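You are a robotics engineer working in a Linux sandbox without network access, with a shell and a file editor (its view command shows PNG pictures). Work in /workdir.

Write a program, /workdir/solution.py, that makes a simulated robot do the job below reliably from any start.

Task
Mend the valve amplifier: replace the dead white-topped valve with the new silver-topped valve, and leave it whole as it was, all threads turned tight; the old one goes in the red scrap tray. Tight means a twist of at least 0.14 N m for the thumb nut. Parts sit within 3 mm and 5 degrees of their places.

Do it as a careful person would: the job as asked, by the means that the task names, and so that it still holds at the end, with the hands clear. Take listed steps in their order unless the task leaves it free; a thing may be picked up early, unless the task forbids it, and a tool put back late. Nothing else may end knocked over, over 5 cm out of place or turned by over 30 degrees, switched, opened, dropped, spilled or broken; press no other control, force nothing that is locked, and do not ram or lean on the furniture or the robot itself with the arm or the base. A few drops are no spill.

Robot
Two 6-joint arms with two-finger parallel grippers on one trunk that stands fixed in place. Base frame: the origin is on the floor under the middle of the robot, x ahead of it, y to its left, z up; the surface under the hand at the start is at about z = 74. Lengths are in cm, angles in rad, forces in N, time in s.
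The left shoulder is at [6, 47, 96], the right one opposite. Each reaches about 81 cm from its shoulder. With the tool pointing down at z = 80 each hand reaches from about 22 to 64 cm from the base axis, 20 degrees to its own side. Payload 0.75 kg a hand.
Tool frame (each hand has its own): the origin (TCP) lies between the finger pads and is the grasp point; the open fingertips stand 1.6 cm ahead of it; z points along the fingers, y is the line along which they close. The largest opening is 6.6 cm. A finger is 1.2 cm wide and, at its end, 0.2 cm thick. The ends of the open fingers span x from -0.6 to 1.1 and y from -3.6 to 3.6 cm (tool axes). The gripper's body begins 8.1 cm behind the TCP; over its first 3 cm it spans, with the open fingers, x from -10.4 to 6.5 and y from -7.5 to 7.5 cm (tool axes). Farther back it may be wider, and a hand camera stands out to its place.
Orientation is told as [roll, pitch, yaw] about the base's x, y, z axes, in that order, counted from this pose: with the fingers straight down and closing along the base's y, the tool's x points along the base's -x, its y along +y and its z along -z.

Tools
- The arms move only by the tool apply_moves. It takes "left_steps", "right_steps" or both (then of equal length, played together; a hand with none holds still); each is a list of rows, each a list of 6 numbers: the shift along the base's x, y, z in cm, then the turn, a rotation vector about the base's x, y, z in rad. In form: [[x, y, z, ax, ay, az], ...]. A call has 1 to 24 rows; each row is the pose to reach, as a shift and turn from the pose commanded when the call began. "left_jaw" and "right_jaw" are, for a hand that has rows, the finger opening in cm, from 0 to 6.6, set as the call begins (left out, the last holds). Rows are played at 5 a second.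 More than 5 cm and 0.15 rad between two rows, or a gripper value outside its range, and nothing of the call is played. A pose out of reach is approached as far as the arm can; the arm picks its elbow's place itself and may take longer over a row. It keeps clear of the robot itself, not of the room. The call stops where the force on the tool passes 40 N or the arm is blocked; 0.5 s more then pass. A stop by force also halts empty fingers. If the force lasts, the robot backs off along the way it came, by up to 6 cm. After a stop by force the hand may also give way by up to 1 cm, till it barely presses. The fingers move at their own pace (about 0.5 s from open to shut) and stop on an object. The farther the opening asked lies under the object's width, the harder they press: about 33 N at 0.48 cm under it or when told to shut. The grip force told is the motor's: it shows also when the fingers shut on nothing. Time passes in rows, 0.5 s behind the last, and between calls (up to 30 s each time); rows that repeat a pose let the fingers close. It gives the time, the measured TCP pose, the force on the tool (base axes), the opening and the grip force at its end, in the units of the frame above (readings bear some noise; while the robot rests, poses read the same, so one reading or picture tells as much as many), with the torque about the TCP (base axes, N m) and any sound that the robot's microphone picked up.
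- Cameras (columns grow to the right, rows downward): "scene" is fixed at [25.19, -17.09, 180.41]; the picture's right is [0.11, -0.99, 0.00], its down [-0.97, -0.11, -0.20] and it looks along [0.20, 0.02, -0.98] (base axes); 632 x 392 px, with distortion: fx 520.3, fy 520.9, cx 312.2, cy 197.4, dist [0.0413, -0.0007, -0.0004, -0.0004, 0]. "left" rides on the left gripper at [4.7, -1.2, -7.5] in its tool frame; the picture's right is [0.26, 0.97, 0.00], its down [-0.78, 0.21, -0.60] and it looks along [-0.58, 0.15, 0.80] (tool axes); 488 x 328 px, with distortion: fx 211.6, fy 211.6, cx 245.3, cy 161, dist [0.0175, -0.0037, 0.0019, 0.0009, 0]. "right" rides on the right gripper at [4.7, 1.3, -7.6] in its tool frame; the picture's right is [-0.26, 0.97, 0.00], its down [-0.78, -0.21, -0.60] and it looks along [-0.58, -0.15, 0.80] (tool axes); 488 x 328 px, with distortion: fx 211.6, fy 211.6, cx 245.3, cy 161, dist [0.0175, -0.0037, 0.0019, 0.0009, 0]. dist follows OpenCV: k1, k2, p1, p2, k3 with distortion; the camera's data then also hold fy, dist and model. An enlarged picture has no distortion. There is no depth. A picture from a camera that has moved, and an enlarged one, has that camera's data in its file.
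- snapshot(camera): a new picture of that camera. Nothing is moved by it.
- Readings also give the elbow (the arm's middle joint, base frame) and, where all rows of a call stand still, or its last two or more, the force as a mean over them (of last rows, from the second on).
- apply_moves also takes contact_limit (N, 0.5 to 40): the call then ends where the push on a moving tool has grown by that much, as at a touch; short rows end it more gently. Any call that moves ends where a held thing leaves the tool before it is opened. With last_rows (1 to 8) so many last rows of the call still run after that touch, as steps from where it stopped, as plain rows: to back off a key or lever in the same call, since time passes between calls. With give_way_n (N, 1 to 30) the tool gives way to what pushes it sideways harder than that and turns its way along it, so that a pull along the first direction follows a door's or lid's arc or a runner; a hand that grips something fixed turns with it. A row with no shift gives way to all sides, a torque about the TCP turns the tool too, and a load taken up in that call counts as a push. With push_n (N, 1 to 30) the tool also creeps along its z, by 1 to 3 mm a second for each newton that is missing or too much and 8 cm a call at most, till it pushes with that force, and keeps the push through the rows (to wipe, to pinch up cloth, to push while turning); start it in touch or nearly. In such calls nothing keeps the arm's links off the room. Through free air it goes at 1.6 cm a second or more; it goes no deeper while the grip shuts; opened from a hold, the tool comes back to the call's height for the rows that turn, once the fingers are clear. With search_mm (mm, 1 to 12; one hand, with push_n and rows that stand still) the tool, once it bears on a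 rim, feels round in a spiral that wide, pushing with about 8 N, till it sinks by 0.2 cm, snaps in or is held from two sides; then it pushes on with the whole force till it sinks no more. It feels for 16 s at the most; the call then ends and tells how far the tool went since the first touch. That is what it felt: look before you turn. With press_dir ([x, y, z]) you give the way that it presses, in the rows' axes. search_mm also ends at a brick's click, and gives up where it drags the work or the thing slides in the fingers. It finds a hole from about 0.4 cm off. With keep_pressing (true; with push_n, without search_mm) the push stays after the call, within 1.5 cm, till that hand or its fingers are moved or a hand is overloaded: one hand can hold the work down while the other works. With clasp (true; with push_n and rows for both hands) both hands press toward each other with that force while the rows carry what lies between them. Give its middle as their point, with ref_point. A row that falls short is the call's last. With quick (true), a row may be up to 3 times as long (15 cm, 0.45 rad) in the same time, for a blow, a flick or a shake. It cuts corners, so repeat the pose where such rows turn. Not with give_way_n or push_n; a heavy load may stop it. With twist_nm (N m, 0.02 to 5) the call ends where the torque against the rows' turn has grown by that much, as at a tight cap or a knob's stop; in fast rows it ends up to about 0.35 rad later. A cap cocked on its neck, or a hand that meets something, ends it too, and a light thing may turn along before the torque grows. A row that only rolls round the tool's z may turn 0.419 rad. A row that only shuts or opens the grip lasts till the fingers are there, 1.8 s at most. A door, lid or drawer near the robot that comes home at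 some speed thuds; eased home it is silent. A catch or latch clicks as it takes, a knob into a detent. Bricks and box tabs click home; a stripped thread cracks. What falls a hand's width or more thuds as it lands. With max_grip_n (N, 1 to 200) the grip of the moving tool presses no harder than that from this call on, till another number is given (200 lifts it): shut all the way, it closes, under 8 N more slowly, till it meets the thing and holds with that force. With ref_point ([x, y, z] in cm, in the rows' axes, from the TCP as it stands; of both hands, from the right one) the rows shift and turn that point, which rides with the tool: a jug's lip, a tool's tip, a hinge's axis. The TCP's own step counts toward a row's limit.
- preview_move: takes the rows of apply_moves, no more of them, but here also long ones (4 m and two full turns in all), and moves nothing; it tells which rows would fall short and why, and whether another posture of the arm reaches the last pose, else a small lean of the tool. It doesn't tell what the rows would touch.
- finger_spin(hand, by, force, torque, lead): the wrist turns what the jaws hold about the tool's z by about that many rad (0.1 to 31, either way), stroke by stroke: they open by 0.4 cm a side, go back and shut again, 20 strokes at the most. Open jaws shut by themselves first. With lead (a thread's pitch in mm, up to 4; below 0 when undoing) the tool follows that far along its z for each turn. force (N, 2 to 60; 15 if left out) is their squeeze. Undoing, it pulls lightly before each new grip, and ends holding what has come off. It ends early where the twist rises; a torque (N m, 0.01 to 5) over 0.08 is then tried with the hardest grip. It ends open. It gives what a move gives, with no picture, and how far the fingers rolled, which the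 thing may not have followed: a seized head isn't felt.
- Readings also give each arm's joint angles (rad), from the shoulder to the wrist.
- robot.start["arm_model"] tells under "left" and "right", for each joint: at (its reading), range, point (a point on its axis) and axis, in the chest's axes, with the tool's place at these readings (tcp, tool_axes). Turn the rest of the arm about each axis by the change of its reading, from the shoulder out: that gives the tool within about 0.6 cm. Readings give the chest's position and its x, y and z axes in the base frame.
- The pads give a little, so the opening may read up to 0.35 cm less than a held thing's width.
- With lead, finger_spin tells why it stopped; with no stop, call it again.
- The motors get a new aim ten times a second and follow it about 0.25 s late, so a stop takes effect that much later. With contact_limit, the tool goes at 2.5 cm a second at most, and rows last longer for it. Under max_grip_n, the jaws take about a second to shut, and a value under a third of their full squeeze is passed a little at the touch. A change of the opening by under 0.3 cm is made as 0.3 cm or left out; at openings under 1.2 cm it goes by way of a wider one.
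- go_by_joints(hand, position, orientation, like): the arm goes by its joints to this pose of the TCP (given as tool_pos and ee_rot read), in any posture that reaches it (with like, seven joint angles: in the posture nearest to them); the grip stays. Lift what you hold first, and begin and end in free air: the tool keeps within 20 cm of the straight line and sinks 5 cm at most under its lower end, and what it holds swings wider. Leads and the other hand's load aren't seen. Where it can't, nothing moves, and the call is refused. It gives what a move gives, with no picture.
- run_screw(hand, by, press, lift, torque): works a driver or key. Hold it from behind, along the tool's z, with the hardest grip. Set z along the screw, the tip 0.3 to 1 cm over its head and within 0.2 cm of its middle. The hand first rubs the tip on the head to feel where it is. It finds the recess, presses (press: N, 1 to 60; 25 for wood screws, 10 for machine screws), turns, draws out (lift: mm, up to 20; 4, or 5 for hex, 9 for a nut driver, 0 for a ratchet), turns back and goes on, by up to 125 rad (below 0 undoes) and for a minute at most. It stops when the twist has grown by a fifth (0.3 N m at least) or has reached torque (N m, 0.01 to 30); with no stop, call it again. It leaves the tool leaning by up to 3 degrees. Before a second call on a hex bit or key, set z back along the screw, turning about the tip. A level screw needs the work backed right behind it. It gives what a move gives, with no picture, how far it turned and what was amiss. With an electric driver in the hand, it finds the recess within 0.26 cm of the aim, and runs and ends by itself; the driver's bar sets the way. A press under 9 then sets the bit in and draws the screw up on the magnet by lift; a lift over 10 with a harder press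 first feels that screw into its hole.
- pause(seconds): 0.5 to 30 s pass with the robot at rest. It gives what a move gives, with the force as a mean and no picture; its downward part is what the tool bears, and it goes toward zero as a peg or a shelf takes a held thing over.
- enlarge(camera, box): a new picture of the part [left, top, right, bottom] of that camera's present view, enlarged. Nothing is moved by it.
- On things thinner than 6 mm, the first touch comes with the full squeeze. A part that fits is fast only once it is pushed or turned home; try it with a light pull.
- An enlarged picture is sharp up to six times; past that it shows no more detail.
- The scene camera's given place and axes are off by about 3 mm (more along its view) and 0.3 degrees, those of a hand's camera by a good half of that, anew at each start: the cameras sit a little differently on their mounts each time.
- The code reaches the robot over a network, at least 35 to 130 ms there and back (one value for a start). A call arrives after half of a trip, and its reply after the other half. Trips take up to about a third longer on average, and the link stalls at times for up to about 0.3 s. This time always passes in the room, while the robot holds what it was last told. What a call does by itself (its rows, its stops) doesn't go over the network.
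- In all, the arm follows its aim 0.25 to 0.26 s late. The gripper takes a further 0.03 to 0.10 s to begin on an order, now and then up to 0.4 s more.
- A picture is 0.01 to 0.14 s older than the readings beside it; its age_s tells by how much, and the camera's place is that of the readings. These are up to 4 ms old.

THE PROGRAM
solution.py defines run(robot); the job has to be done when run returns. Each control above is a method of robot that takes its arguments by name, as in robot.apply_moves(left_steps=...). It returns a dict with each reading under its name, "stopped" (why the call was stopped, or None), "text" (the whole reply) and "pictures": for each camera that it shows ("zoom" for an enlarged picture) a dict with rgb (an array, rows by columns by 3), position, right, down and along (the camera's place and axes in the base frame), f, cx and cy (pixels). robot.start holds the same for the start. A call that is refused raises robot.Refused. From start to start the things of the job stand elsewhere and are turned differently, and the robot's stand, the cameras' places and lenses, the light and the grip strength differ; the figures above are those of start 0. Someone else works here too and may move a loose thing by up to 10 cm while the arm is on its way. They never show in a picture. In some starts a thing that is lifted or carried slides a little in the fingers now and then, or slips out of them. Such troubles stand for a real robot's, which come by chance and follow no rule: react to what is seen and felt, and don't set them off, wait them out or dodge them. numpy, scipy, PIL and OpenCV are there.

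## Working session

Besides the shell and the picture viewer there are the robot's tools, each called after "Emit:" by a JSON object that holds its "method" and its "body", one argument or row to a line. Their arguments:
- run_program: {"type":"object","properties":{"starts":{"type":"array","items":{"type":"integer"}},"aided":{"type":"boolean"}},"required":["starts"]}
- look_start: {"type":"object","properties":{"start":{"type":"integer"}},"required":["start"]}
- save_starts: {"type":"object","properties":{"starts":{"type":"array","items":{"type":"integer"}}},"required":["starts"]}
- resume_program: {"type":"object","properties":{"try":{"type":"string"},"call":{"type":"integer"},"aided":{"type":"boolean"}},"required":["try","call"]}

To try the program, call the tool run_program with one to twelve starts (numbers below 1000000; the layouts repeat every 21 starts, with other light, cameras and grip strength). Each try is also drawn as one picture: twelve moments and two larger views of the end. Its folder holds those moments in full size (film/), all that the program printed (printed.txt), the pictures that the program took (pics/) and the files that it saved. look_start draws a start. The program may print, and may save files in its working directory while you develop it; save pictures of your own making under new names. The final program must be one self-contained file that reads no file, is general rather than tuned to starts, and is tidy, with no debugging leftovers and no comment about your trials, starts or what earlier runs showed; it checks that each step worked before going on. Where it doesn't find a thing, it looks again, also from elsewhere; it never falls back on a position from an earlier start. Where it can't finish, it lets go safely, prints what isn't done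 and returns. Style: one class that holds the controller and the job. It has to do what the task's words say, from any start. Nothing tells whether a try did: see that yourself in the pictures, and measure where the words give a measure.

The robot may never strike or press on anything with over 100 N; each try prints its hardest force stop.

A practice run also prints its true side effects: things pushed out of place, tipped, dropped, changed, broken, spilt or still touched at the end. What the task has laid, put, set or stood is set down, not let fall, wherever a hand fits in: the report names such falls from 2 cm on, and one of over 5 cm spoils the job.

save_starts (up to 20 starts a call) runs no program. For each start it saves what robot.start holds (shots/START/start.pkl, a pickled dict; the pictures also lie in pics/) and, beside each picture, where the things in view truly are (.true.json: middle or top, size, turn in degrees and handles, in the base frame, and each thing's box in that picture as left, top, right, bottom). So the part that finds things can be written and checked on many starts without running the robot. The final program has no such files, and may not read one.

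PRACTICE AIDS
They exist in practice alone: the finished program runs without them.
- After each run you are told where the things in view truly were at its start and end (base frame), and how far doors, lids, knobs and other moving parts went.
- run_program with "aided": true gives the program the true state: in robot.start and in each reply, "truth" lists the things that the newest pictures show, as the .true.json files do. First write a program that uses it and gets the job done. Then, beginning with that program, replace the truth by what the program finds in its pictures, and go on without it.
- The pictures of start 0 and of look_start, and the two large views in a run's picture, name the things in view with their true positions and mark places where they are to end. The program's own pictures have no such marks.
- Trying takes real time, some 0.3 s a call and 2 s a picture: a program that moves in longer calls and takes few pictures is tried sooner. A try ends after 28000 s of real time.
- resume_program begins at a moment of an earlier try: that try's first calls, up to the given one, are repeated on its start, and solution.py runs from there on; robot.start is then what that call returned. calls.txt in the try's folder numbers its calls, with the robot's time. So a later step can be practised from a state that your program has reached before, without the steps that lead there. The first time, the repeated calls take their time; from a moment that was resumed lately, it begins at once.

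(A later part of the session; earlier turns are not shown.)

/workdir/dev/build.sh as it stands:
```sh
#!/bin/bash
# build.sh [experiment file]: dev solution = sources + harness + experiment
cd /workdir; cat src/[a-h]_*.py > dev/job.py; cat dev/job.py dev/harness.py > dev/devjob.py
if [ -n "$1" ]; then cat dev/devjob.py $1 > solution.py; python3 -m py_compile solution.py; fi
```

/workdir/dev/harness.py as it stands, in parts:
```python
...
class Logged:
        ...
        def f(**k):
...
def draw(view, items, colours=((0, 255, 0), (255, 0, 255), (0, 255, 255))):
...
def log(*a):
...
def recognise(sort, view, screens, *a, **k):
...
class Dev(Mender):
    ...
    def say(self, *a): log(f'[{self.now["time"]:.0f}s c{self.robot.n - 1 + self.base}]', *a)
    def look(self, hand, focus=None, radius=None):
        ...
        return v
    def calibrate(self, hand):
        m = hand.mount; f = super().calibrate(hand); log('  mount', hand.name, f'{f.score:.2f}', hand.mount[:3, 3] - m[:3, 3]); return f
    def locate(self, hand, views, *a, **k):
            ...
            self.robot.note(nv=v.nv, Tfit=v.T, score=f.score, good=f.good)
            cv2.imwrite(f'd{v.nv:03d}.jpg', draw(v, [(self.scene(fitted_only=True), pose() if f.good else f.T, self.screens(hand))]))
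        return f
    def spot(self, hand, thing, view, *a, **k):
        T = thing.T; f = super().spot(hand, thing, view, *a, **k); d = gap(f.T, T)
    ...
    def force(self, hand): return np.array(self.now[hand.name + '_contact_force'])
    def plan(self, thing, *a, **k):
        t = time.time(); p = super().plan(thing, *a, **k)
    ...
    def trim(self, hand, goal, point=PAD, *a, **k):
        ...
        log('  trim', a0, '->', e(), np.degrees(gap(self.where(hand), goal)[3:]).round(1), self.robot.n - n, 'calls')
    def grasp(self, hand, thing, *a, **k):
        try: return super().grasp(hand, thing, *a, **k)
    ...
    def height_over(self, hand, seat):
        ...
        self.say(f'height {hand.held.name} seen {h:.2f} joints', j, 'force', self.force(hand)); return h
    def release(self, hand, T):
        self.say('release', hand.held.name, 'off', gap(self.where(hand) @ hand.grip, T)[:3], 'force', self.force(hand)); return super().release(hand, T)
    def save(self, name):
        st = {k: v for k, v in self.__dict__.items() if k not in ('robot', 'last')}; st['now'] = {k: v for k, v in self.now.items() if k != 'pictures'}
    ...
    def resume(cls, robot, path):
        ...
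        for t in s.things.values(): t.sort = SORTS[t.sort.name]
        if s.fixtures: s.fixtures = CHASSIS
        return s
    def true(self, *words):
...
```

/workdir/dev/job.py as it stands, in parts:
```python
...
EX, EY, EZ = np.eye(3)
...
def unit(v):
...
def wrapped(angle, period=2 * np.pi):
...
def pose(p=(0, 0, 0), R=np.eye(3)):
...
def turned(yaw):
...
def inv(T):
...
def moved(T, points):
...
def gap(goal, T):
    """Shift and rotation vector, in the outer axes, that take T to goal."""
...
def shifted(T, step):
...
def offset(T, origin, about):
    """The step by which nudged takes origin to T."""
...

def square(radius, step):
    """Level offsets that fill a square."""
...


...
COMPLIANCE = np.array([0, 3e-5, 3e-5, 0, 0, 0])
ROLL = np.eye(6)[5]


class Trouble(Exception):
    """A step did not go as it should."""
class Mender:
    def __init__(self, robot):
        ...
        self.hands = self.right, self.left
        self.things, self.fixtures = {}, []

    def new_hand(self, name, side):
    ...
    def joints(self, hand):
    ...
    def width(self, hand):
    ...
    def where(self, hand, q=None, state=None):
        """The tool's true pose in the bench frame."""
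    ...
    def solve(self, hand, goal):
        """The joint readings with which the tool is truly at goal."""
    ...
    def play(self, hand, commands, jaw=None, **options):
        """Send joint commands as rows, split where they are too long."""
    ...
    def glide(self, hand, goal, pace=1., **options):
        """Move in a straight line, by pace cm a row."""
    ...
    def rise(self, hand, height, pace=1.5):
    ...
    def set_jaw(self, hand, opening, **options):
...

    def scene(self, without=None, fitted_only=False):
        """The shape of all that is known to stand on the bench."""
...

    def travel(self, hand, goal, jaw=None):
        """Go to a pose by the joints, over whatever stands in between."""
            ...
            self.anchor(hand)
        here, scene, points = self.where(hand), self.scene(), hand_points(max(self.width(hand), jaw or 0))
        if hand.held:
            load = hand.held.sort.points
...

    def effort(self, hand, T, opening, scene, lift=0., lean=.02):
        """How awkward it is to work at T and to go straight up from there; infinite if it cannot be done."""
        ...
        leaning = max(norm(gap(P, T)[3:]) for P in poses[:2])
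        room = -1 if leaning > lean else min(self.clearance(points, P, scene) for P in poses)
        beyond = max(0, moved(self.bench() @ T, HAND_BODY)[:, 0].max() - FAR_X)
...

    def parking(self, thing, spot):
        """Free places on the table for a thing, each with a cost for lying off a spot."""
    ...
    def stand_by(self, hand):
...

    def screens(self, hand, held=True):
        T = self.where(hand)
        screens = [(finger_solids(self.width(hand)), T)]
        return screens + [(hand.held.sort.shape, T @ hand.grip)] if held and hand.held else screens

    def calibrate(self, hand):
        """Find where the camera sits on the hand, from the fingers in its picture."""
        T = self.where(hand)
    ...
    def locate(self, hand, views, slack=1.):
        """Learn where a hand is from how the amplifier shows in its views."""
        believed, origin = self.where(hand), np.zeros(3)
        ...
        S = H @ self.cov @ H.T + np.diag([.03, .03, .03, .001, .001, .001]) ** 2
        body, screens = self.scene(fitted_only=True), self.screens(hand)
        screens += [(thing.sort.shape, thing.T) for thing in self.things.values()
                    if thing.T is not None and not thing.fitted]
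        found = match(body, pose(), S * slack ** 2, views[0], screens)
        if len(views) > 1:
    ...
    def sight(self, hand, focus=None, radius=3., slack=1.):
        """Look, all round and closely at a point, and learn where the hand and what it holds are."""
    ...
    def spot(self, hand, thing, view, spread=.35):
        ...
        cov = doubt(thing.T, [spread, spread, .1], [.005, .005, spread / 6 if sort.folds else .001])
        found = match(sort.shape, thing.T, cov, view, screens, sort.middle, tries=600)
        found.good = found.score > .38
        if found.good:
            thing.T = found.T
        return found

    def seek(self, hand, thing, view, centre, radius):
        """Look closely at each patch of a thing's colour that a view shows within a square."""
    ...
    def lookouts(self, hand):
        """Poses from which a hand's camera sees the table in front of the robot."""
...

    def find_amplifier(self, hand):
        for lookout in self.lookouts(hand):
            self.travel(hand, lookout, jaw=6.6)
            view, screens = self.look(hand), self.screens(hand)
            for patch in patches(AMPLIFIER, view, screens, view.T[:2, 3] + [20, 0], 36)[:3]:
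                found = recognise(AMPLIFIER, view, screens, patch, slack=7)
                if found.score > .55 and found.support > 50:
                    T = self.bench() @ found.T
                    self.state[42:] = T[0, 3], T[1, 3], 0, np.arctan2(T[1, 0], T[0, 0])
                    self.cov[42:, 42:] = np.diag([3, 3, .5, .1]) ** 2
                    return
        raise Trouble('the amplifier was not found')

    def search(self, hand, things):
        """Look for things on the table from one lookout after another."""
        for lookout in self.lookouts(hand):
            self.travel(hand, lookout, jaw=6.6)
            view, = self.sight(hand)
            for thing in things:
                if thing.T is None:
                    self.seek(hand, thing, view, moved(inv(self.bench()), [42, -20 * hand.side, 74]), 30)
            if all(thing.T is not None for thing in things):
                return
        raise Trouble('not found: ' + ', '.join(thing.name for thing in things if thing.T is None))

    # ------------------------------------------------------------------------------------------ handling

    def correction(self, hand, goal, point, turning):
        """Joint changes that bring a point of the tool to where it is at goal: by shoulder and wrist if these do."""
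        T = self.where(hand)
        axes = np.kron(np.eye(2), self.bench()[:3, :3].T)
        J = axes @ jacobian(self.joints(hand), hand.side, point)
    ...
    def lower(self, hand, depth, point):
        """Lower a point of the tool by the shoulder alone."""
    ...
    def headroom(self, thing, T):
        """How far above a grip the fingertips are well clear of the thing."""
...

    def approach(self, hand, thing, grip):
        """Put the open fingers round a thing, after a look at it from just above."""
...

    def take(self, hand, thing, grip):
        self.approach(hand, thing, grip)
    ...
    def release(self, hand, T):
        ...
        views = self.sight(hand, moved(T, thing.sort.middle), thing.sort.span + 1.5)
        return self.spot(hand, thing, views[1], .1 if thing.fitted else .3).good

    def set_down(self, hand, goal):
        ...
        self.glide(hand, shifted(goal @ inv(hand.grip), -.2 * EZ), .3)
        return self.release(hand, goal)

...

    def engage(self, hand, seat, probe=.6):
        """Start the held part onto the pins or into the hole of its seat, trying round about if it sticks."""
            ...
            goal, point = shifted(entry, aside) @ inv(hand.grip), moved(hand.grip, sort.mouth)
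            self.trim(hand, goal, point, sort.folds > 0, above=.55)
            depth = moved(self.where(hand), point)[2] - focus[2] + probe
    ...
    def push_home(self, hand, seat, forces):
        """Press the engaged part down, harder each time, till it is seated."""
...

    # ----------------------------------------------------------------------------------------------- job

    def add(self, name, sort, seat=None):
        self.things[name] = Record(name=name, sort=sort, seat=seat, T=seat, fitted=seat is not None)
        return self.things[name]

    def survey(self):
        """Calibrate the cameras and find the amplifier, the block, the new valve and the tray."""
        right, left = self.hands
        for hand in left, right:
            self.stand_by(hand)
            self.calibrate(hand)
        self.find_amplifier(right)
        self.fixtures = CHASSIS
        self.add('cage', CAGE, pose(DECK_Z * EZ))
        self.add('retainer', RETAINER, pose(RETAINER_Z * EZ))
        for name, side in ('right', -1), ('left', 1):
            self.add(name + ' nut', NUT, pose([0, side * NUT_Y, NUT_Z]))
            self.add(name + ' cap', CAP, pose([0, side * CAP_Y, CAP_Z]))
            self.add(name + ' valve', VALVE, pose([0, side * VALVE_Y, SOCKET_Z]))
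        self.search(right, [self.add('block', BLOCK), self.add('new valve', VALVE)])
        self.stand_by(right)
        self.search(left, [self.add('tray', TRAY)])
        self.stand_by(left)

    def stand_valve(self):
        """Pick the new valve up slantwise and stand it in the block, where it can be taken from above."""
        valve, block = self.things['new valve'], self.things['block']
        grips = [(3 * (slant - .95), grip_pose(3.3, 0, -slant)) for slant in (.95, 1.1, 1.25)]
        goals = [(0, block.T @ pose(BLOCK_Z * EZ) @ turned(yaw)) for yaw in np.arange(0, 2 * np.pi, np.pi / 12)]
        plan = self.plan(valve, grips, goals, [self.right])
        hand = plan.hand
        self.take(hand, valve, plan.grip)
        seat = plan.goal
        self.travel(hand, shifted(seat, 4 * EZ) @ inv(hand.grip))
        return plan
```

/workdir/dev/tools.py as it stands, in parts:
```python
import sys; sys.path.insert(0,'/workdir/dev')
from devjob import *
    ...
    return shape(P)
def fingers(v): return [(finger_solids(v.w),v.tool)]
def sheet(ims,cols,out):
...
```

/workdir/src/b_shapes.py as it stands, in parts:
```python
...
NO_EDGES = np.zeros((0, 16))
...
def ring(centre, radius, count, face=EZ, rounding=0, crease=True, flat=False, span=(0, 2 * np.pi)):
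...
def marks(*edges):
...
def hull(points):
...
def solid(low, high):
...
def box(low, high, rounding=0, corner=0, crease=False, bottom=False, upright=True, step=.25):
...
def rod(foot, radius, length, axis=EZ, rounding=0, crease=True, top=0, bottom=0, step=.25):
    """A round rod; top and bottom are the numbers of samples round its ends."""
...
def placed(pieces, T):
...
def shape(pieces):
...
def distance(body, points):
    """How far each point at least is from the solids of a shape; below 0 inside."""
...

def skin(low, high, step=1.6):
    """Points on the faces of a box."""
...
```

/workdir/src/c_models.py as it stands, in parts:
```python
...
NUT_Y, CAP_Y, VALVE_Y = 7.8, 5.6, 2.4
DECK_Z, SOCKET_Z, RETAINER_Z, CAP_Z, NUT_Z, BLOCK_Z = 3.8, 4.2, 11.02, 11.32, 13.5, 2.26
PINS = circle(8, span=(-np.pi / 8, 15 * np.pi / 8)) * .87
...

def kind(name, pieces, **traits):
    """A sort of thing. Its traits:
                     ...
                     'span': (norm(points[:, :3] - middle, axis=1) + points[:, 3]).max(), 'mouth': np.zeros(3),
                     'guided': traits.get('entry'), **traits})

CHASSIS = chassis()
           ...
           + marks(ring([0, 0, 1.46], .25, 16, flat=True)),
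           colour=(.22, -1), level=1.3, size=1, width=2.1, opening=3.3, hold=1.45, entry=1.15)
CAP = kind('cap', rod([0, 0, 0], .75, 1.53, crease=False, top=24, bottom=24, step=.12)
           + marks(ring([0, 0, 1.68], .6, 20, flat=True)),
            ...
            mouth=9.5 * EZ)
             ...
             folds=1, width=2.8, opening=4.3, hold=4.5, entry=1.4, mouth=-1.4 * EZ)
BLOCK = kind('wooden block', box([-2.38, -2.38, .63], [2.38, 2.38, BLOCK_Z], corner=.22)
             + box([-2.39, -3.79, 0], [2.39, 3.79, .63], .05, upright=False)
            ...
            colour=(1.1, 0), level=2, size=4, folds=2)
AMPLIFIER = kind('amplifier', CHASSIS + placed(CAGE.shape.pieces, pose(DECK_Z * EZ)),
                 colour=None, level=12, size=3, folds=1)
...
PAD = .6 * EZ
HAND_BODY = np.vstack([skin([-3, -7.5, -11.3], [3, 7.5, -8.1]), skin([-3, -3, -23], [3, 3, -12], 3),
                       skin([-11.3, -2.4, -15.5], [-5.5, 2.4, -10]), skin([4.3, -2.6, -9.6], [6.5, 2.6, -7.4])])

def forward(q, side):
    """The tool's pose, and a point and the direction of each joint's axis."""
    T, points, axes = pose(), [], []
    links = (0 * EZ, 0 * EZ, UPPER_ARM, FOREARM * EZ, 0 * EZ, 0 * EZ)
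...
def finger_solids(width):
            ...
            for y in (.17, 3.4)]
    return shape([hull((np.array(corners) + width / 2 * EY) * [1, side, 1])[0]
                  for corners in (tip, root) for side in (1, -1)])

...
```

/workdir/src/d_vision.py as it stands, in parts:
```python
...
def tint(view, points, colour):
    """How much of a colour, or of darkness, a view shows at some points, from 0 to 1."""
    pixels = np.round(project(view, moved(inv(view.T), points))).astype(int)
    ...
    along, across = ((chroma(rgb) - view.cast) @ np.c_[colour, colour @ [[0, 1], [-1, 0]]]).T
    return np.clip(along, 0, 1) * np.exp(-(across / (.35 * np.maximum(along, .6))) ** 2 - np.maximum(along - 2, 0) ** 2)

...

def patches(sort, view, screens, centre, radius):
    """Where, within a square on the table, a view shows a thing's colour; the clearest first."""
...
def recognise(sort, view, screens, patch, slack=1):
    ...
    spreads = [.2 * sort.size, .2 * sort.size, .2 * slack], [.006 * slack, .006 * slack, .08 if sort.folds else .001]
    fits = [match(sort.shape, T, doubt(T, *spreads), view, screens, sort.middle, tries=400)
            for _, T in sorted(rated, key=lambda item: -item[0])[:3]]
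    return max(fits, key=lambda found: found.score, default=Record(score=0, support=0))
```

View /tmp/m.png

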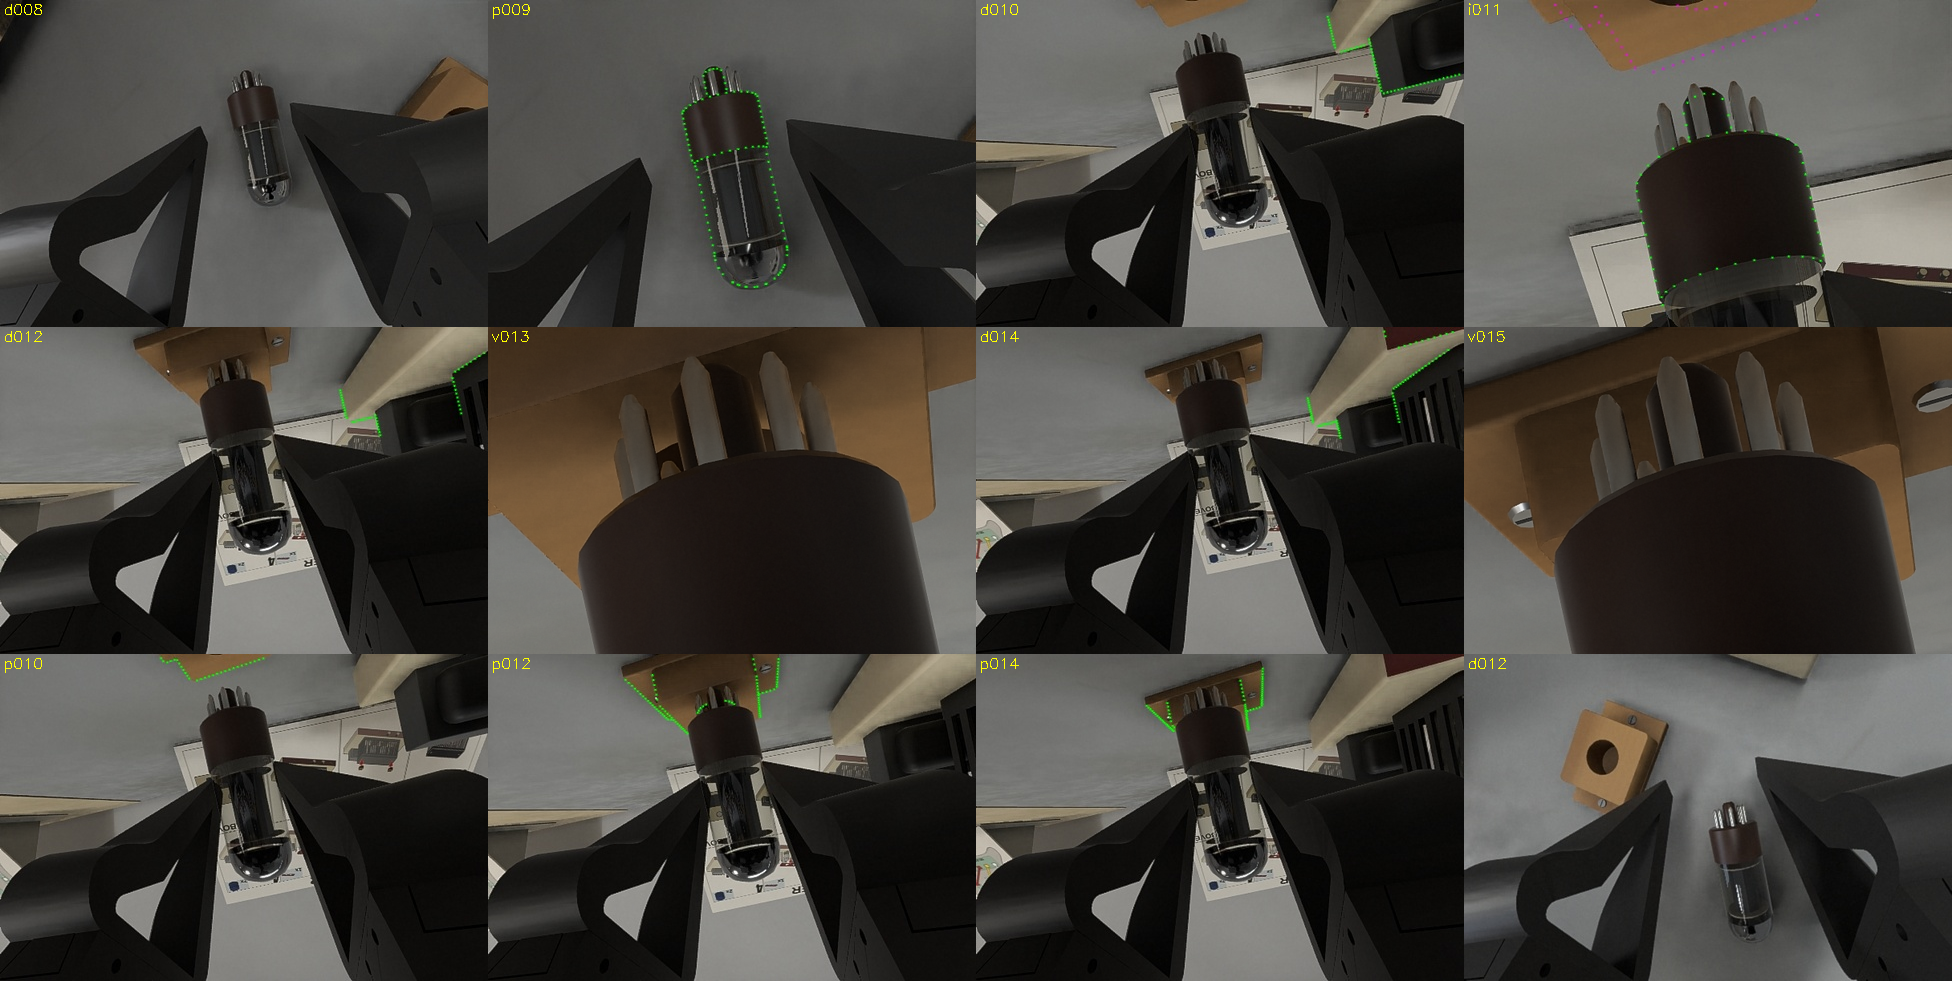

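```bash
cd /workdir; cat > dev/ed.py <<'E'
def sub(path,a,b,cnt=1):
    path='/workdir/'+path; s=open(path).read(); assert a in s,(path,a); open(path,'w').write(s.replace(a,b,cnt))
def cut(path,a,b,new):
    path='/workdir/'+path; s=open(path).read(); i=s.index(a); j=s.index(b,i) if b else len(s); open(path,'w').write(s[:i]+new+s[j:])
A,B,C,D,E,F,G,H=['src/'+n+'.py' for n in 'a_geometry b_shapes c_models d_vision e_control f_sensing g_handling h_job'.split()]
HAR='dev/harness.py'
E
python3 - <<'EE'
import sys; sys.path.insert(0,'dev')
from ed import *
cut(C,"BLOCK = kind(","AMPLIFIER = kind(",'''BLOCK = kind('wooden block', box([-2.38, -2.38, .63], [2.38, 2.38, BLOCK_Z], corner=.22, crease=True)
             + box([-2.39, -3.79, 0], [2.39, 3.79, .63], .05, bottom=True, upright=False)
             + marks(ring([0, 0, BLOCK_Z], 1.1, 32, flat=True)), colour=(.38, -.5), level=2, size=2.4, folds=2)
TRAY = kind('scrap tray', tray(), colour=(1.1, 0), level=2, size=4, folds=2)
VALVE_PINS = shape([(NO_EDGES, planes) for _, planes in VALVE.shape.pieces if planes is not None]
                   + [rod(pin, .12, .9, -EZ, step=.06)[0] for pin in PINS])
''')
sub(C,"def kind(name",'''def tray():
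    (edges, _), = box([-4.5, -6.5, 0], [4.5, 6.5, 2.8], corner=.8, crease=True, upright=False)
    walls = solid([4.2, -6.4, 0], [4.4, 6.4, 2.7]) + solid([-4.4, 6.2, 0], [4.4, 6.4, 2.7])
    return marks(edges) + walls + placed(walls, turned(np.pi))


def kind(name''')
cut(C,"HAND_BODY = ","\n\ndef forward",'''HAND_BOXES = (([-3, -7.5, -11.3], [3, 7.5, -8.1]), ([-3, -3, -23], [3, 3, -12]),
              ([-11.3, -2.4, -15.5], [-5.5, 2.4, -10]), ([4.3, -2.6, -9.6], [6.5, 2.6, -7.4]))
HAND_BODY = np.vstack([skin(*corners) for corners in HAND_BOXES])
''')
sub(B,"def skin(low, high, step=1.6):","def skin(low, high, step=2):")
sub(C,'''    return shape([hull((np.array(corners) + width / 2 * EY) * [1, side, 1])[0]
                  for corners in (tip, root) for side in (1, -1)])''','''    return [hull((np.array(corners) + width / 2 * EY) * [1, side, 1])[0] for corners in (tip, root) for side in (1, -1)]''')
sub(D,"    return np.clip(along, 0, 1) * np.exp(-(across / (.35 * np.maximum(along, .6))) ** 2 - np.maximum(along - 2, 0) ** 2)",
"    return np.clip(along, 0, 1) * np.exp(-(across / (.35 * np.maximum(along, .6))) ** 2) - 2 * np.clip(along - 2.3, 0, 1)")
sub(D,"darkness, a view shows at some points, from 0 to 1.","darkness, a view shows at some points: up to 1, below 0 if far too much.")
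sub(D,"sort.middle, tries=400)\n            for _, T in sorted(rated, key=lambda item: -item[0])[:3]]","sort.middle, tries=600)\n            for _, T in sorted(rated, key=lambda item: -item[0])[:4]]")
sub(E,"        self.things, self.fixtures = {}, []\n",'''        self.things = {}
        self.add('cage', CAGE, pose(DECK_Z * EZ))
        self.add('retainer', RETAINER, pose(RETAINER_Z * EZ))
        for name, side in ('right', -1), ('left', 1):
            self.add(name + ' nut', NUT, pose([0, side * NUT_Y, NUT_Z]))
            self.add(name + ' cap', CAP, pose([0, side * CAP_Y, CAP_Z]))
            self.add(name + ' valve', VALVE, pose([0, side * VALVE_Y, SOCKET_Z]))
        for name, sort in ('block', BLOCK), ('tray', TRAY), ('new valve', VALVE):
            self.add(name, sort)

    def add(self, name, sort, seat=None):
        """A thing has a pose T, which is None while it is held or missing; then last tells where it was."""
        self.things[name] = Record(name=name, sort=sort, seat=seat, T=seat, fitted=seat is not None, last=None)
''')
cut(E,"    def scene(","    def travel(",'''    def scene(self, without=None):
        """The shape of all that is known to stand on the bench."""
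        return shape(CHASSIS + [piece for thing in self.things.values() if thing.T is not None and thing is not without
                                for piece in placed(thing.sort.shape.pieces, thing.T)])

    def other_hand(self, hand):
        other = self.left if hand is self.right else self.right
        body = [solid(*corners)[0] for corners in HAND_BOXES]
        return placed(finger_solids(self.width(other)) + body, self.where(other))

    def clearance(self, points, T, scene):
        """The room to spare round some points of a hand at T."""
        spots, room = moved(T, points[:, :3]), points[:, 3]
        return min((distance(scene, spots) - room).min(), (spots[:, 2] - room).min() + .3)

''')
sub(E,"        here, scene, points = self.where(hand), self.scene(), hand_points(max(self.width(hand), jaw or 0))\n",
"        here, points = self.where(hand), hand_points(max(self.width(hand), jaw or 0))\n        scene = shape(self.scene().pieces + self.other_hand(hand))\n")
cut(E,"    def plan(","    def parking(",'''    def plan(self, thing, grips, goals, hands):
        """The easiest hand, grip and goal for a thing, of grips and goals given with their own costs."""
        sort, scene, best = thing.sort, self.scene(without=thing), Record(cost=np.inf)

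        def effort(hand, T, grip):
            return self.effort(hand, T @ grip, sort.opening, scene, sort.guided * (T[2, 3] > 2), sort.askew)

        takes = [(0, hand, inv(hand.grip)) for hand in self.hands if hand.held is thing] or [
            (cost + effort(hand, thing.T, grip) + 3 * (hand is self.left), hand, grip)
            for hand in hands for cost, grip in grips]
        for so_far, hand, grip in sorted(takes, key=lambda take: take[0]):
            for cost, goal in goals:
                if so_far + cost < best.cost - .1:
                    cost += so_far + effort(hand, goal, grip)
                    if cost < best.cost:
                        best = Record(cost=cost, hand=hand, grip=grip, goal=goal)
        return best

''')
sub(E,"    def effort(self, hand, T, opening, scene, lift=0., lean=.02):","    def effort(self, hand, T, opening, scene, lift=0., askew=.02):")
sub(E,"room = -1 if leaning > lean else","room = -1 if leaning > askew else")
sub(C,"'guided': traits.get('entry'), **traits})","'guided': traits.get('entry'), 'askew': .02, **traits})")
sub(C,"hold=1.45, entry=1.15)","hold=1.45, entry=1.15, askew=.1)")
cut(F,"    def screens(","    def calibrate(",'''    def screens(self, hand, held=True):
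        """What of the robot, and of its load, may hide things from a hand's camera."""
        T = self.where(hand)
        screens = [(shape(finger_solids(self.width(hand))), T), (shape(self.other_hand(hand)), pose())]
        return screens + [(hand.held.sort.shape, T @ hand.grip)] if held and hand.held else screens

''')
cut(F,"        body, screens = self.scene(fitted_only","        found = match(body, pose()",'''        pieces, screens = list(CHASSIS), self.screens(hand)
        for thing in self.things.values():
            if thing.T is not None and (thing.fitted or thing.sort is BLOCK):
                pieces += placed(thing.sort.shape.pieces, thing.T)
            elif thing.T is not None:
                screens.append((thing.sort.shape, thing.T))
        body = shape(pieces)
''')
sub(F,"how the amplifier shows in its views","how the amplifier and the block show in its views")
cut(F,"    def spot(","    def seek(",'''    def read_pins(self, hand):
        """Turn the held valve's frame about its axis so that its pins lie where the model has them."""
        T = self.where(hand) @ hand.grip
        view, cov = self.look(hand, moved(T, -.5 * EZ), 1.8), np.diag([.01, .01, .03, .002, .002, .3]) ** 2
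        found = match(VALVE_PINS, T, cov, view, self.screens(hand, held=False), tries=200)
        twist = turned(wrapped(offset(found.T, T, np.zeros(3))[5], np.pi / 4))
        hand.grip, hand.taken = hand.grip @ twist, hand.taken @ twist
        return found

    def spot(self, hand, thing, view, spread=.35, height=.1):
        """Measure a thing that should stand near its known place."""
        sort, screens = thing.sort, self.screens(hand) + [(self.scene(without=thing), pose())]
        cov = doubt(thing.T, [spread, spread, height], [height / 20, height / 20, spread / 6 if sort.folds else .001])
        found = match(sort.shape, thing.T, cov, view, screens, sort.middle, tries=600)
        found.good = found.score > .38
        if found.good:
            thing.T = found.T
        return found

''')
sub(F,"                thing.T = found.T\n                return True","                thing.T = settled(found.T, sort)\n                return True")
sub(D,"def patches(",'''def settled(T, sort):
    """The nearest pose in which a thing rests on the table."""
    R = T[:3, :3] @ sort.rest[:3, :3].T
    flat = turned(np.arctan2(R[1, 0] - R[0, 1], R[0, 0] + R[1, 1])) @ sort.rest
    return shifted(flat, (moved(T, sort.middle) - moved(flat, sort.middle)) * [1, 1, 0])


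def patches(''')
cut(F,"    def find_amplifier(",None,'''    def find_amplifier(self, hand):
        for k in range(len(self.lookouts(hand))):
            self.travel(hand, self.lookouts(hand)[k], jaw=6.6)
            view, screens = self.look(hand), self.screens(hand)
            bench = self.bench()
            for patch in patches(AMPLIFIER, view, screens, view.T[:2, 3] + [20, 0], 36)[:3]:
                found, kept = recognise(AMPLIFIER, view, screens, patch, slack=7), (self.state.copy(), self.cov.copy())
                if found.score > .4 and found.support > 50:
                    T = bench @ found.T
                    self.state[42:] = T[0, 3], T[1, 3], 0, np.arctan2(T[1, 0], T[0, 0])
                    self.cov[42:, 42:] = np.diag([3, 3, .5, .1]) ** 2
                    if self.locate(hand, [self.look(hand)]).score > .62:
                        return
                    self.state, self.cov = kept
        raise Trouble('the amplifier was not found')

    def find(self, hand, thing):
        """Look for a thing on the table: round where it was last, then from one lookout after another."""
        middle = moved(inv(self.bench()), [42, -20 * hand.side, 74])
        places = [(lookout, middle, 30) for lookout in self.lookouts(hand)]
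        if thing.last is not None:
            above = [pose(thing.last * [1, 1, 0] + 22 * EZ) @ grip_pose(0, yaw) for yaw in (0, 2, -2)]
            places = [(T, thing.last, 16) for T in above if within_range(self.solve(hand, T))] + places
        for lookout, centre, radius in [(None, middle if thing.last is None else thing.last, 30)] + places:
            if lookout is not None:
                self.travel(hand, lookout, jaw=6.6)
            if self.seek(hand, thing, self.sight(hand)[0], centre, radius):
                return
        raise Trouble(f'the {thing.name} was not found')

''')
cut(G,"    def approach(","    def grasp(",'''    def approach(self, hand, thing, grip, spread=.4, height=.1):
        """Put the open fingers round a thing, after a look at it from just above."""
        sort, room = thing.sort, self.headroom(thing, thing.T @ grip)
        self.travel(hand, shifted(thing.T @ grip, room * EZ), jaw=sort.opening)
        views = self.sight(hand, moved(thing.T, sort.middle), sort.span + 1.5)
        if not self.spot(hand, thing, views[1], .1 if thing.fitted else spread, height).good and not thing.fitted:
            self.lose(thing, thing.T)
        self.glide(hand, shifted(thing.T @ grip, (room - 1) * EZ))
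        self.glide(hand, thing.T @ grip, .8)
        self.trim(hand, thing.T @ grip)

    def lose(self, thing, T):
        thing.T, thing.last, thing.fitted = None, moved(T, thing.sort.middle), False
        raise Trouble(f'the {thing.name} is not where it was')

''')
cut(G,"    def take(","    def release(",'''    def fetch(self, thing, grips, goals, hands=None):
        """Have a thing in a hand, lifted clear, in a grip that suits one of some goals."""
        hands = hands or self.hands
        if thing.T is None and not any(hand.held is thing for hand in self.hands):
            self.find(hands[0], thing)
        plan = self.plan(thing, grips, goals, hands)
        if plan.cost == np.inf:
            raise Trouble(f'there is no good grip for the {thing.name}')
        hand = self.use(plan.hand)
        if not hand.held:
            self.approach(hand, thing, plan.grip)
            self.grasp(hand, thing, plan.grip)
            self.rise(hand, thing.sort.entry + .5, .4)
            self.rise(hand, (thing.sort.guided - thing.sort.entry) * thing.fitted + 1.5)
            thing.fitted = False
        return hand, plan.goal

    def use(self, hand):
        """Get the other hand out of this one's way."""
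        other = self.left if hand is self.right else self.right
        if -other.side * moved(self.bench(), self.where(other)[:3, 3])[1] < 36:
            self.stand_by(other)
        return hand

''')
sub(G,"        return self.spot(hand, thing, views[1], .1 if thing.fitted else .3).good","        if not self.spot(hand, thing, views[1], .1 if thing.fitted else .3).good:\n            self.lose(thing, T)")
sub(G,"        return self.release(hand, goal)","        self.release(hand, goal)")
open('/workdir/'+H,'w').write('''    # ----------------------------------------------------------------------------------------------- job

    def survey(self):
        """Calibrate the cameras and find the amplifier, the block, the new valve and the tray."""
        for hand in self.left, self.right:
            self.stand_by(hand)
            self.calibrate(hand)
        self.find_amplifier(self.right)
        self.find(self.right, self.things['block'])
        self.find(self.right, self.things['new valve'])
        self.use(self.left)
        self.travel(self.left, self.lookouts(self.left)[0])
        self.find(self.left, self.things['tray'])

    def stand_valve(self):
        """Pick the new valve up slantwise and stand it in the block, where it can be taken from above."""
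        valve, block = self.things['new valve'], self.things['block']
        grips = [(3 * (slant - .95), grip_pose(3.3, 0, -slant)) for slant in (.95, 1.1, 1.25)]
        goals = [(0, block.T @ pose(BLOCK_Z * EZ) @ turned(yaw)) for yaw in headings(24)]
        hand, seat = self.fetch(valve, grips, goals, [self.right])
        T = seat @ inv(hand.grip)
        self.travel(hand, shifted(T, 3.2 * EZ - 5 * unit(T[:3, 2] * [1, 1, 0])))
        self.sight(hand, seat[:3, 3], 5)
        self.read_pins(hand)
        self.engage(hand, seat @ turned(gap(self.where(hand) @ hand.grip, seat)[5]), turning=False, probe=.9)
        seat = seat @ turned(gap(self.where(hand) @ hand.grip, seat)[5])
        self.glide(hand, shifted(seat, -.1 * EZ) @ inv(hand.grip), .3)
        self.release(hand, seat)

    def grips(self, sort):
        """Ways to take an upright part from above."""
        yaws = (np.pi / 2, -np.pi / 2) if sort.folds == 2 else headings(8)
        leans = (0,) if sort is NUT else (0, .15, -.15, .3, -.3)
        return [(abs(lean), grip_pose(sort.hold, yaw, lean)) for yaw in yaws for lean in leans]

    def park(self, name, spot):
        """Take a part off the amplifier and stand it on the table."""
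        thing = self.things[name]
        self.set_down(*self.fetch(thing, self.grips(thing.sort), self.parking(thing, spot)))

    def wound(self, hand, T, grip, angle):
        """A round part's pose, turned so that the last joint reads an angle in a grip on it."""
        return T @ turned(hand.side * (self.solve(hand, T @ grip)[5] - angle))

    def stroke(self, hand, angle, jaw, **options):
        """Set the fingers, then turn the last joint to an angle."""
        self.play(hand, [hand.command] * 3 + [hand.command + ROLL * (angle - hand.command[5])], jaw=jaw, **options)

    def undo(self, name, spot):
        """Spin a thumb nut off its stud and stand it on the table."""
        nut, grip = self.things[name], grip_pose(NUT.hold, 0)
        if nut.fitted:
            hand = self.use(self.plan(nut, self.grips(NUT), self.parking(nut, spot), self.hands).hand)
            end = hand.side * STROKE
            nut.T = self.wound(hand, nut.T, grip, end)
            self.approach(hand, nut, grip)
            for count in range(1, 14):
                self.stroke(hand, -end, 0)
                if count >= 7 and self.comes_off(hand, nut, grip):
                    break
                self.stroke(hand, end, NUT.opening)
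                if count in (2, 5):
                    self.lower(hand, -.2, PAD)
            else:
                raise Trouble(f'the {name} does not come off')
        self.park(name, spot)

    def comes_off(self, hand, nut, grip):
        """Pull lightly at a nut in the fingers, and keep it if it follows."""
        nut.T = self.wound(hand, shifted(nut.seat, .5 * EZ), grip, self.joints(hand)[5])
        seat = nut.T
        self.grasp(hand, nut, grip)
        self.lower(hand, -.9, PAD)
        if self.height_over(hand, seat) > .45:
            nut.fitted = False
            self.rise(hand, 2)
            return True
        self.lower(hand, .9, PAD)
        hand.held, nut.T = None, seat
        return False

    def scrap(self):
        """Pull the dead valve, pass it to the left hand, and lay it in the tray."""
        valve, tray = self.things['right valve'], self.things['tray']
        right, left = self.hands
        if left.held is not valve:
            middle = moved(inv(self.bench()), [34, 2, 92])
            goals = [(0, pose(middle) @ turned(yaw) @ VALVE.rest @ turned(roll))
                     for yaw in (-1.6, -2, -2.4) for roll in headings(8)]
            hand, goal = self.fetch(valve, self.grips(VALVE), goals, [right])
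            self.travel(right, goal @ inv(right.grip))
            self.sight(right)
            T = self.where(right) @ right.grip
            valve.T, grip = T @ turned(np.arctan2(-T[2, 1], -T[2, 0])), grip_pose(1.2, 0, -1.8)
            self.approach(left, valve, grip, .6, .4)
            self.grasp(left, valve, grip)
            self.set_jaw(right, 5)
            right.held = None
            self.glide(right, self.where(right) @ pose(-7 * EZ), 1.5)
            self.stand_by(right)
        lying = [pose([0, 0, .4]) @ turned(yaw) @ pose(-1.85 * EX) @ VALVE.rest for yaw in (np.pi / 2, -np.pi / 2)]
        self.travel(left, pose(tray.T[:3, 3] + 16 * EZ) @ grip_pose(0, -np.pi / 2))
        if not self.spot(left, tray, self.sight(left)[0], .5).good:
            self.lose(tray, tray.T)
        self.set_down(*self.fetch(valve, [], [(0, tray.T @ T) for T in lying], [left]))

    def refit(self, name, seat, forces):
        """Take a part from the table and push it home on its seat."""
        thing = self.things[name]
        goals = [(0, seat @ turned(yaw)) for yaw in headings(2 if thing.sort.folds == 2 else 8)]
        hand, seat = self.fetch(thing, self.grips(thing.sort), goals)
        self.engage(hand, seat, thing.sort.folds > 0)
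        self.push_home(hand, seat, forces)
        thing.fitted = True
        self.release(hand, seat)

    def recover(self):
        """After a trouble, note what has left the fingers, and get the hands clear."""
        for hand in self.hands:
            if hand.held and abs(self.width(hand) - hand.held.sort.width) > .5:
                hand.held.last, hand.held.fitted, hand.held = self.where(hand)[:3, 3], False, None

    def attempt(self, step, *arguments):
        for tries_left in range(3, -1, -1):
            try:
                return step(*arguments)
            except Trouble as trouble:
                print('Trouble:', trouble)
                self.recover()
                if not tries_left:
                    raise

    def steps(self):
        seat = {name: thing.seat for name, thing in self.things.items()}
        return [('find the things', self.survey),
                ('stand the new valve up', self.stand_valve),
                ('undo the right nut', self.undo, 'right nut', (-12, -21)),
                ('undo the left nut', self.undo, 'left nut', (-12, -16)),
                ('lift the cage off', self.park, 'cage', (-17, 2)),
                ('pull the right cap', self.park, 'right cap', (-17, -18)),
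                ('pull the left cap', self.park, 'left cap', (-17, -23)),
                ('lift the retainer off', self.park, 'retainer', (-12, -33)),
                ('put the dead valve in the tray', self.scrap),
                ('plug the new valve in', self.refit, 'new valve', seat['right valve'], (4, 10, 16, 22)),
                ('put the retainer back', self.refit, 'retainer', seat['retainer'], (2, 5)),
                ('push the left cap on', self.refit, 'left cap', seat['left cap'], (8, 14, 20, 26)),
                ('push the right cap on', self.refit, 'right cap', seat['right cap'], (8, 14, 20, 26)),
                ('put the cage back', self.refit, 'cage', seat['cage'], (2, 5))]

''')
sub(A,"def square(",'''def headings(count):
    return np.arange(count) * 2 * np.pi / count


def square(''')
sub(E,"ROLL = np.eye(6)[5]\n","ROLL, STROKE = np.eye(6)[5], 2.88\n")
sub(G,"    def engage(self, hand, seat, probe=.6):","    def engage(self, hand, seat, turning, probe=.6):")
sub(G,"self.trim(hand, goal, point, sort.folds > 0, above=.55)","self.trim(hand, goal, point, turning, above=.55)")
sub(HAR,"        if s.fixtures: s.fixtures = CHASSIS\n","")
sub(HAR,"[(self.scene(fitted_only=True), pose() if f.good else f.T, self.screens(hand))]","[(self.scene(), pose() if f.good else f.T, self.screens(hand))]")
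sub(HAR,"    def save(self, name):",'''    def read_pins(self, hand):
        g = hand.grip; f = super().read_pins(hand); v = self.last; log(f'  v{v.nv} pins {f.score:.2f} twist', np.degrees(offset(hand.grip, g, np.zeros(3))[5]))
        cv2.imwrite(f'i{v.nv:03d}.jpg', draw(v, [(VALVE_PINS, f.T, self.screens(hand, False))])); return f
    def recover(self):
        import traceback; self.say('RECOVER', traceback.format_exc().strip().split('\\n')[-1]); super().recover()
    def go(self, first, last=99):
        for k, (label, step, *a) in list(enumerate(self.steps()))[first:last]:
            self.say(f'==== {k} {label}'); self.attempt(step, *a); self.save(str(k + 1))
    def save(self, name):''')
sub('dev/tools.py',"finger_solids(v.w),v.tool","shape(finger_solids(v.w)),v.tool")
EE
cat > /tmp/exp.py <<'E'
def run(robot):
    s = Dev(Logged(robot)); s.go(0, 9)
E
dev/build.sh /tmp/exp.py
```

```text
(no output)
```

Emit:
{"method": "run_program", "body": {
  "starts": [13,16]
}}

```text
start 13: the program crashed; ended at 171 s after 108 calls; force stops 0; side effects: amp nut1 is still touched; picture: runs/018_start13/film.png
truly, at the start (base frame, cm): valve cage middle [45.7, -15.0, 82.6], turned -90.0 degrees; silver-topped valve middle [45.7, -12.6, 81.1], turned -90.0 degrees; silver-topped valve middle [53.4, -35.6, 75.5], turned -55.0 degrees; thumb nut middle [45.7, -7.2, 88.2], turned -90.0 degrees; thumb nut middle [45.7, -22.8, 88.2], turned -90.0 degrees; dead white-topped valve middle [45.7, -17.4, 81.1], turned -90.0 degrees; amp scrap top [46.0, 8.2, 74.4], turned -90.0 degrees; red scrap tray middle [46.0, 8.2, 75.4], turned -90.0 degrees; amplifier chassis middle [48.0, -15.0, 81.3], turned -90.0 degrees
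truly, at the end (base frame, cm): valve cage middle [45.7, -15.0, 82.6], turned -90.0 degrees; silver-topped valve middle [45.7, -12.6, 81.1], turned -90.0 degrees; silver-topped valve middle [45.4, -37.0, 79.1], turned -85.0 degrees; thumb nut middle [45.7, -7.2, 88.2], turned -90.0 degrees; thumb nut middle [45.8, -22.7, 91.8], turned 22.0 degrees; dead white-topped valve middle [45.7, -17.4, 81.1], turned -90.0 degrees; amp scrap top [46.0, 8.2, 74.4], turned -90.0 degrees; amplifier chassis middle [47.9, -15.0, 81.3], turned -90.0 degrees; red scrap tray middle [46.0, 8.2, 75.4], turned -90.0 degrees; amplifier leaflet middle [75.9, -2.2, 87.3], turned -76.0 degrees; pickup cover middle [51.5, 41.5, 74.9], turned -90.0 degrees; cream coil middle [47.5, 54.0, 74.6], turned -86.0 degrees; black coil middle [54.0, 54.0, 74.6], turned -93.0 degrees
Traceback (most recent call last):
  File "solution.py", line 1403, in run
    s = Dev(Logged(robot)); s.go(0, 9)
                            ~~~~^^^^^^
  File "solution.py", line 1390, in go
    self.say(f'==== {k} {label}'); self.attempt(step, *a); self.save(str(k + 1))
                                   ~~~~~~~~~~~~^^^^^^^^^^
  File "solution.py", line 1274, in attempt
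    return step(*arguments)
  File "solution.py", line 1214, in undo
    self.park(name, spot)
    ~~~~~~~~~^^^^^^^^^^^^
  File "solution.py", line 1187, in park
    self.set_down(*self.fetch(thing, self.grips(thing.sort), self.parking(thing, spot)))
                   ~~~~~~~~~~^^^^^^^^^^^^^^^^^^^^^^^^^^^^^^^^^^^^^^^^^^^^^^^^^^^^^^^^^^
  File "solution.py", line 1077, in fetch
    plan = self.plan(thing, grips, goals, hands)
  File "solution.py", line 1370, in plan
    self.say('plan', thing.name, f'{p.cost:.2f} {time.time()-t:.1f}s', *((p.hand.name, self.solve(p.hand, thing.T @ p.grip), '->', p.goal[:3, 3], self.solve(p.hand, p.goal @ p.grip)) if p.cost < np.inf else ()))
                                                                                                          ~~~~~~~~^~~~~~~~
ValueError: matmul: Input operand 0 does not have enough dimensions (has 0, gufunc core with signature (n?,k),(k,m?)->(n?,m?) requires 1)

start 16: the program crashed; ended at 152 s after 85 calls; force stops 0; side effects: amp nut1 is still touched; picture: runs/018_start16/film.png
truly, at the start (base frame, cm): valve cage middle [45.7, -5.0, 82.6], turned -90.0 degrees; silver-topped valve middle [45.7, -2.6, 81.1], turned -90.0 degrees; silver-topped valve middle [37.1, -33.7, 75.5], turned -41.0 degrees; thumb nut middle [45.7, 2.8, 88.2], turned -90.0 degrees; thumb nut middle [45.7, -12.8, 88.2], turned -90.0 degrees; dead white-topped valve middle [45.7, -7.4, 81.1], turned -90.0 degrees; amp scrap top [46.0, 18.2, 74.4], turned -90.0 degrees; amplifier chassis middle [48.0, -5.0, 81.3], turned -90.0 degrees; red scrap tray middle [46.0, 18.2, 75.4], turned -90.0 degrees
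truly, at the end (base frame, cm): valve cage middle [45.7, -5.0, 82.6], turned -90.0 degrees; silver-topped valve middle [45.5, -27.1, 79.1], turned -62.0 degrees; thumb nut middle [45.7, 2.8, 88.2], turned -90.0 degrees; thumb nut middle [45.7, -12.7, 92.1], turned 21.0 degrees; amp scrap top [46.0, 18.2, 74.4], turned -90.0 degrees; amplifier chassis middle [47.9, -5.0, 81.3], turned -90.0 degrees; amplifier leaflet middle [73.5, -18.2, 87.3], turned -100.0 degrees; red scrap tray middle [46.0, 18.2, 75.4], turned -90.0 degrees; pickup cover middle [51.5, 51.5, 74.9], turned -90.0 degrees; cream coil middle [47.5, 64.0, 74.6], turned -86.0 degrees
Traceback (most recent call last):
  File "solution.py", line 1403, in run
    s = Dev(Logged(robot)); s.go(0, 9)
                            ~~~~^^^^^^
  File "solution.py", line 1390, in go
    self.say(f'==== {k} {label}'); self.attempt(step, *a); self.save(str(k + 1))
                                   ~~~~~~~~~~~~^^^^^^^^^^
  File "solution.py", line 1274, in attempt
    return step(*arguments)
  File "solution.py", line 1214, in undo
    self.park(name, spot)
    ~~~~~~~~~^^^^^^^^^^^^
  File "solution.py", line 1187, in park
    self.set_down(*self.fetch(thing, self.grips(thing.sort), self.parking(thing, spot)))
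                   ~~~~~~~~~~^^^^^^^^^^^^^^^^^^^^^^^^^^^^^^^^^^^^^^^^^^^^^^^^^^^^^^^^^^
  File "solution.py", line 1077, in fetch
    plan = self.plan(thing, grips, goals, hands)
  File "solution.py", line 1370, in plan
    self.say('plan', thing.name, f'{p.cost:.2f} {time.time()-t:.1f}s', *((p.hand.name, self.solve(p.hand, thing.T @ p.grip), '->', p.goal[:3, 3], self.solve(p.hand, p.goal @ p.grip)) if p.cost < np.inf else ()))
                                                                                                          ~~~~~~~~^~~~~~~~
ValueError: matmul: Input operand 0 does not have enough dimensions (has 0, gufunc core with signature (n?,k),(k,m?)->(n?,m?) requires 1)
```

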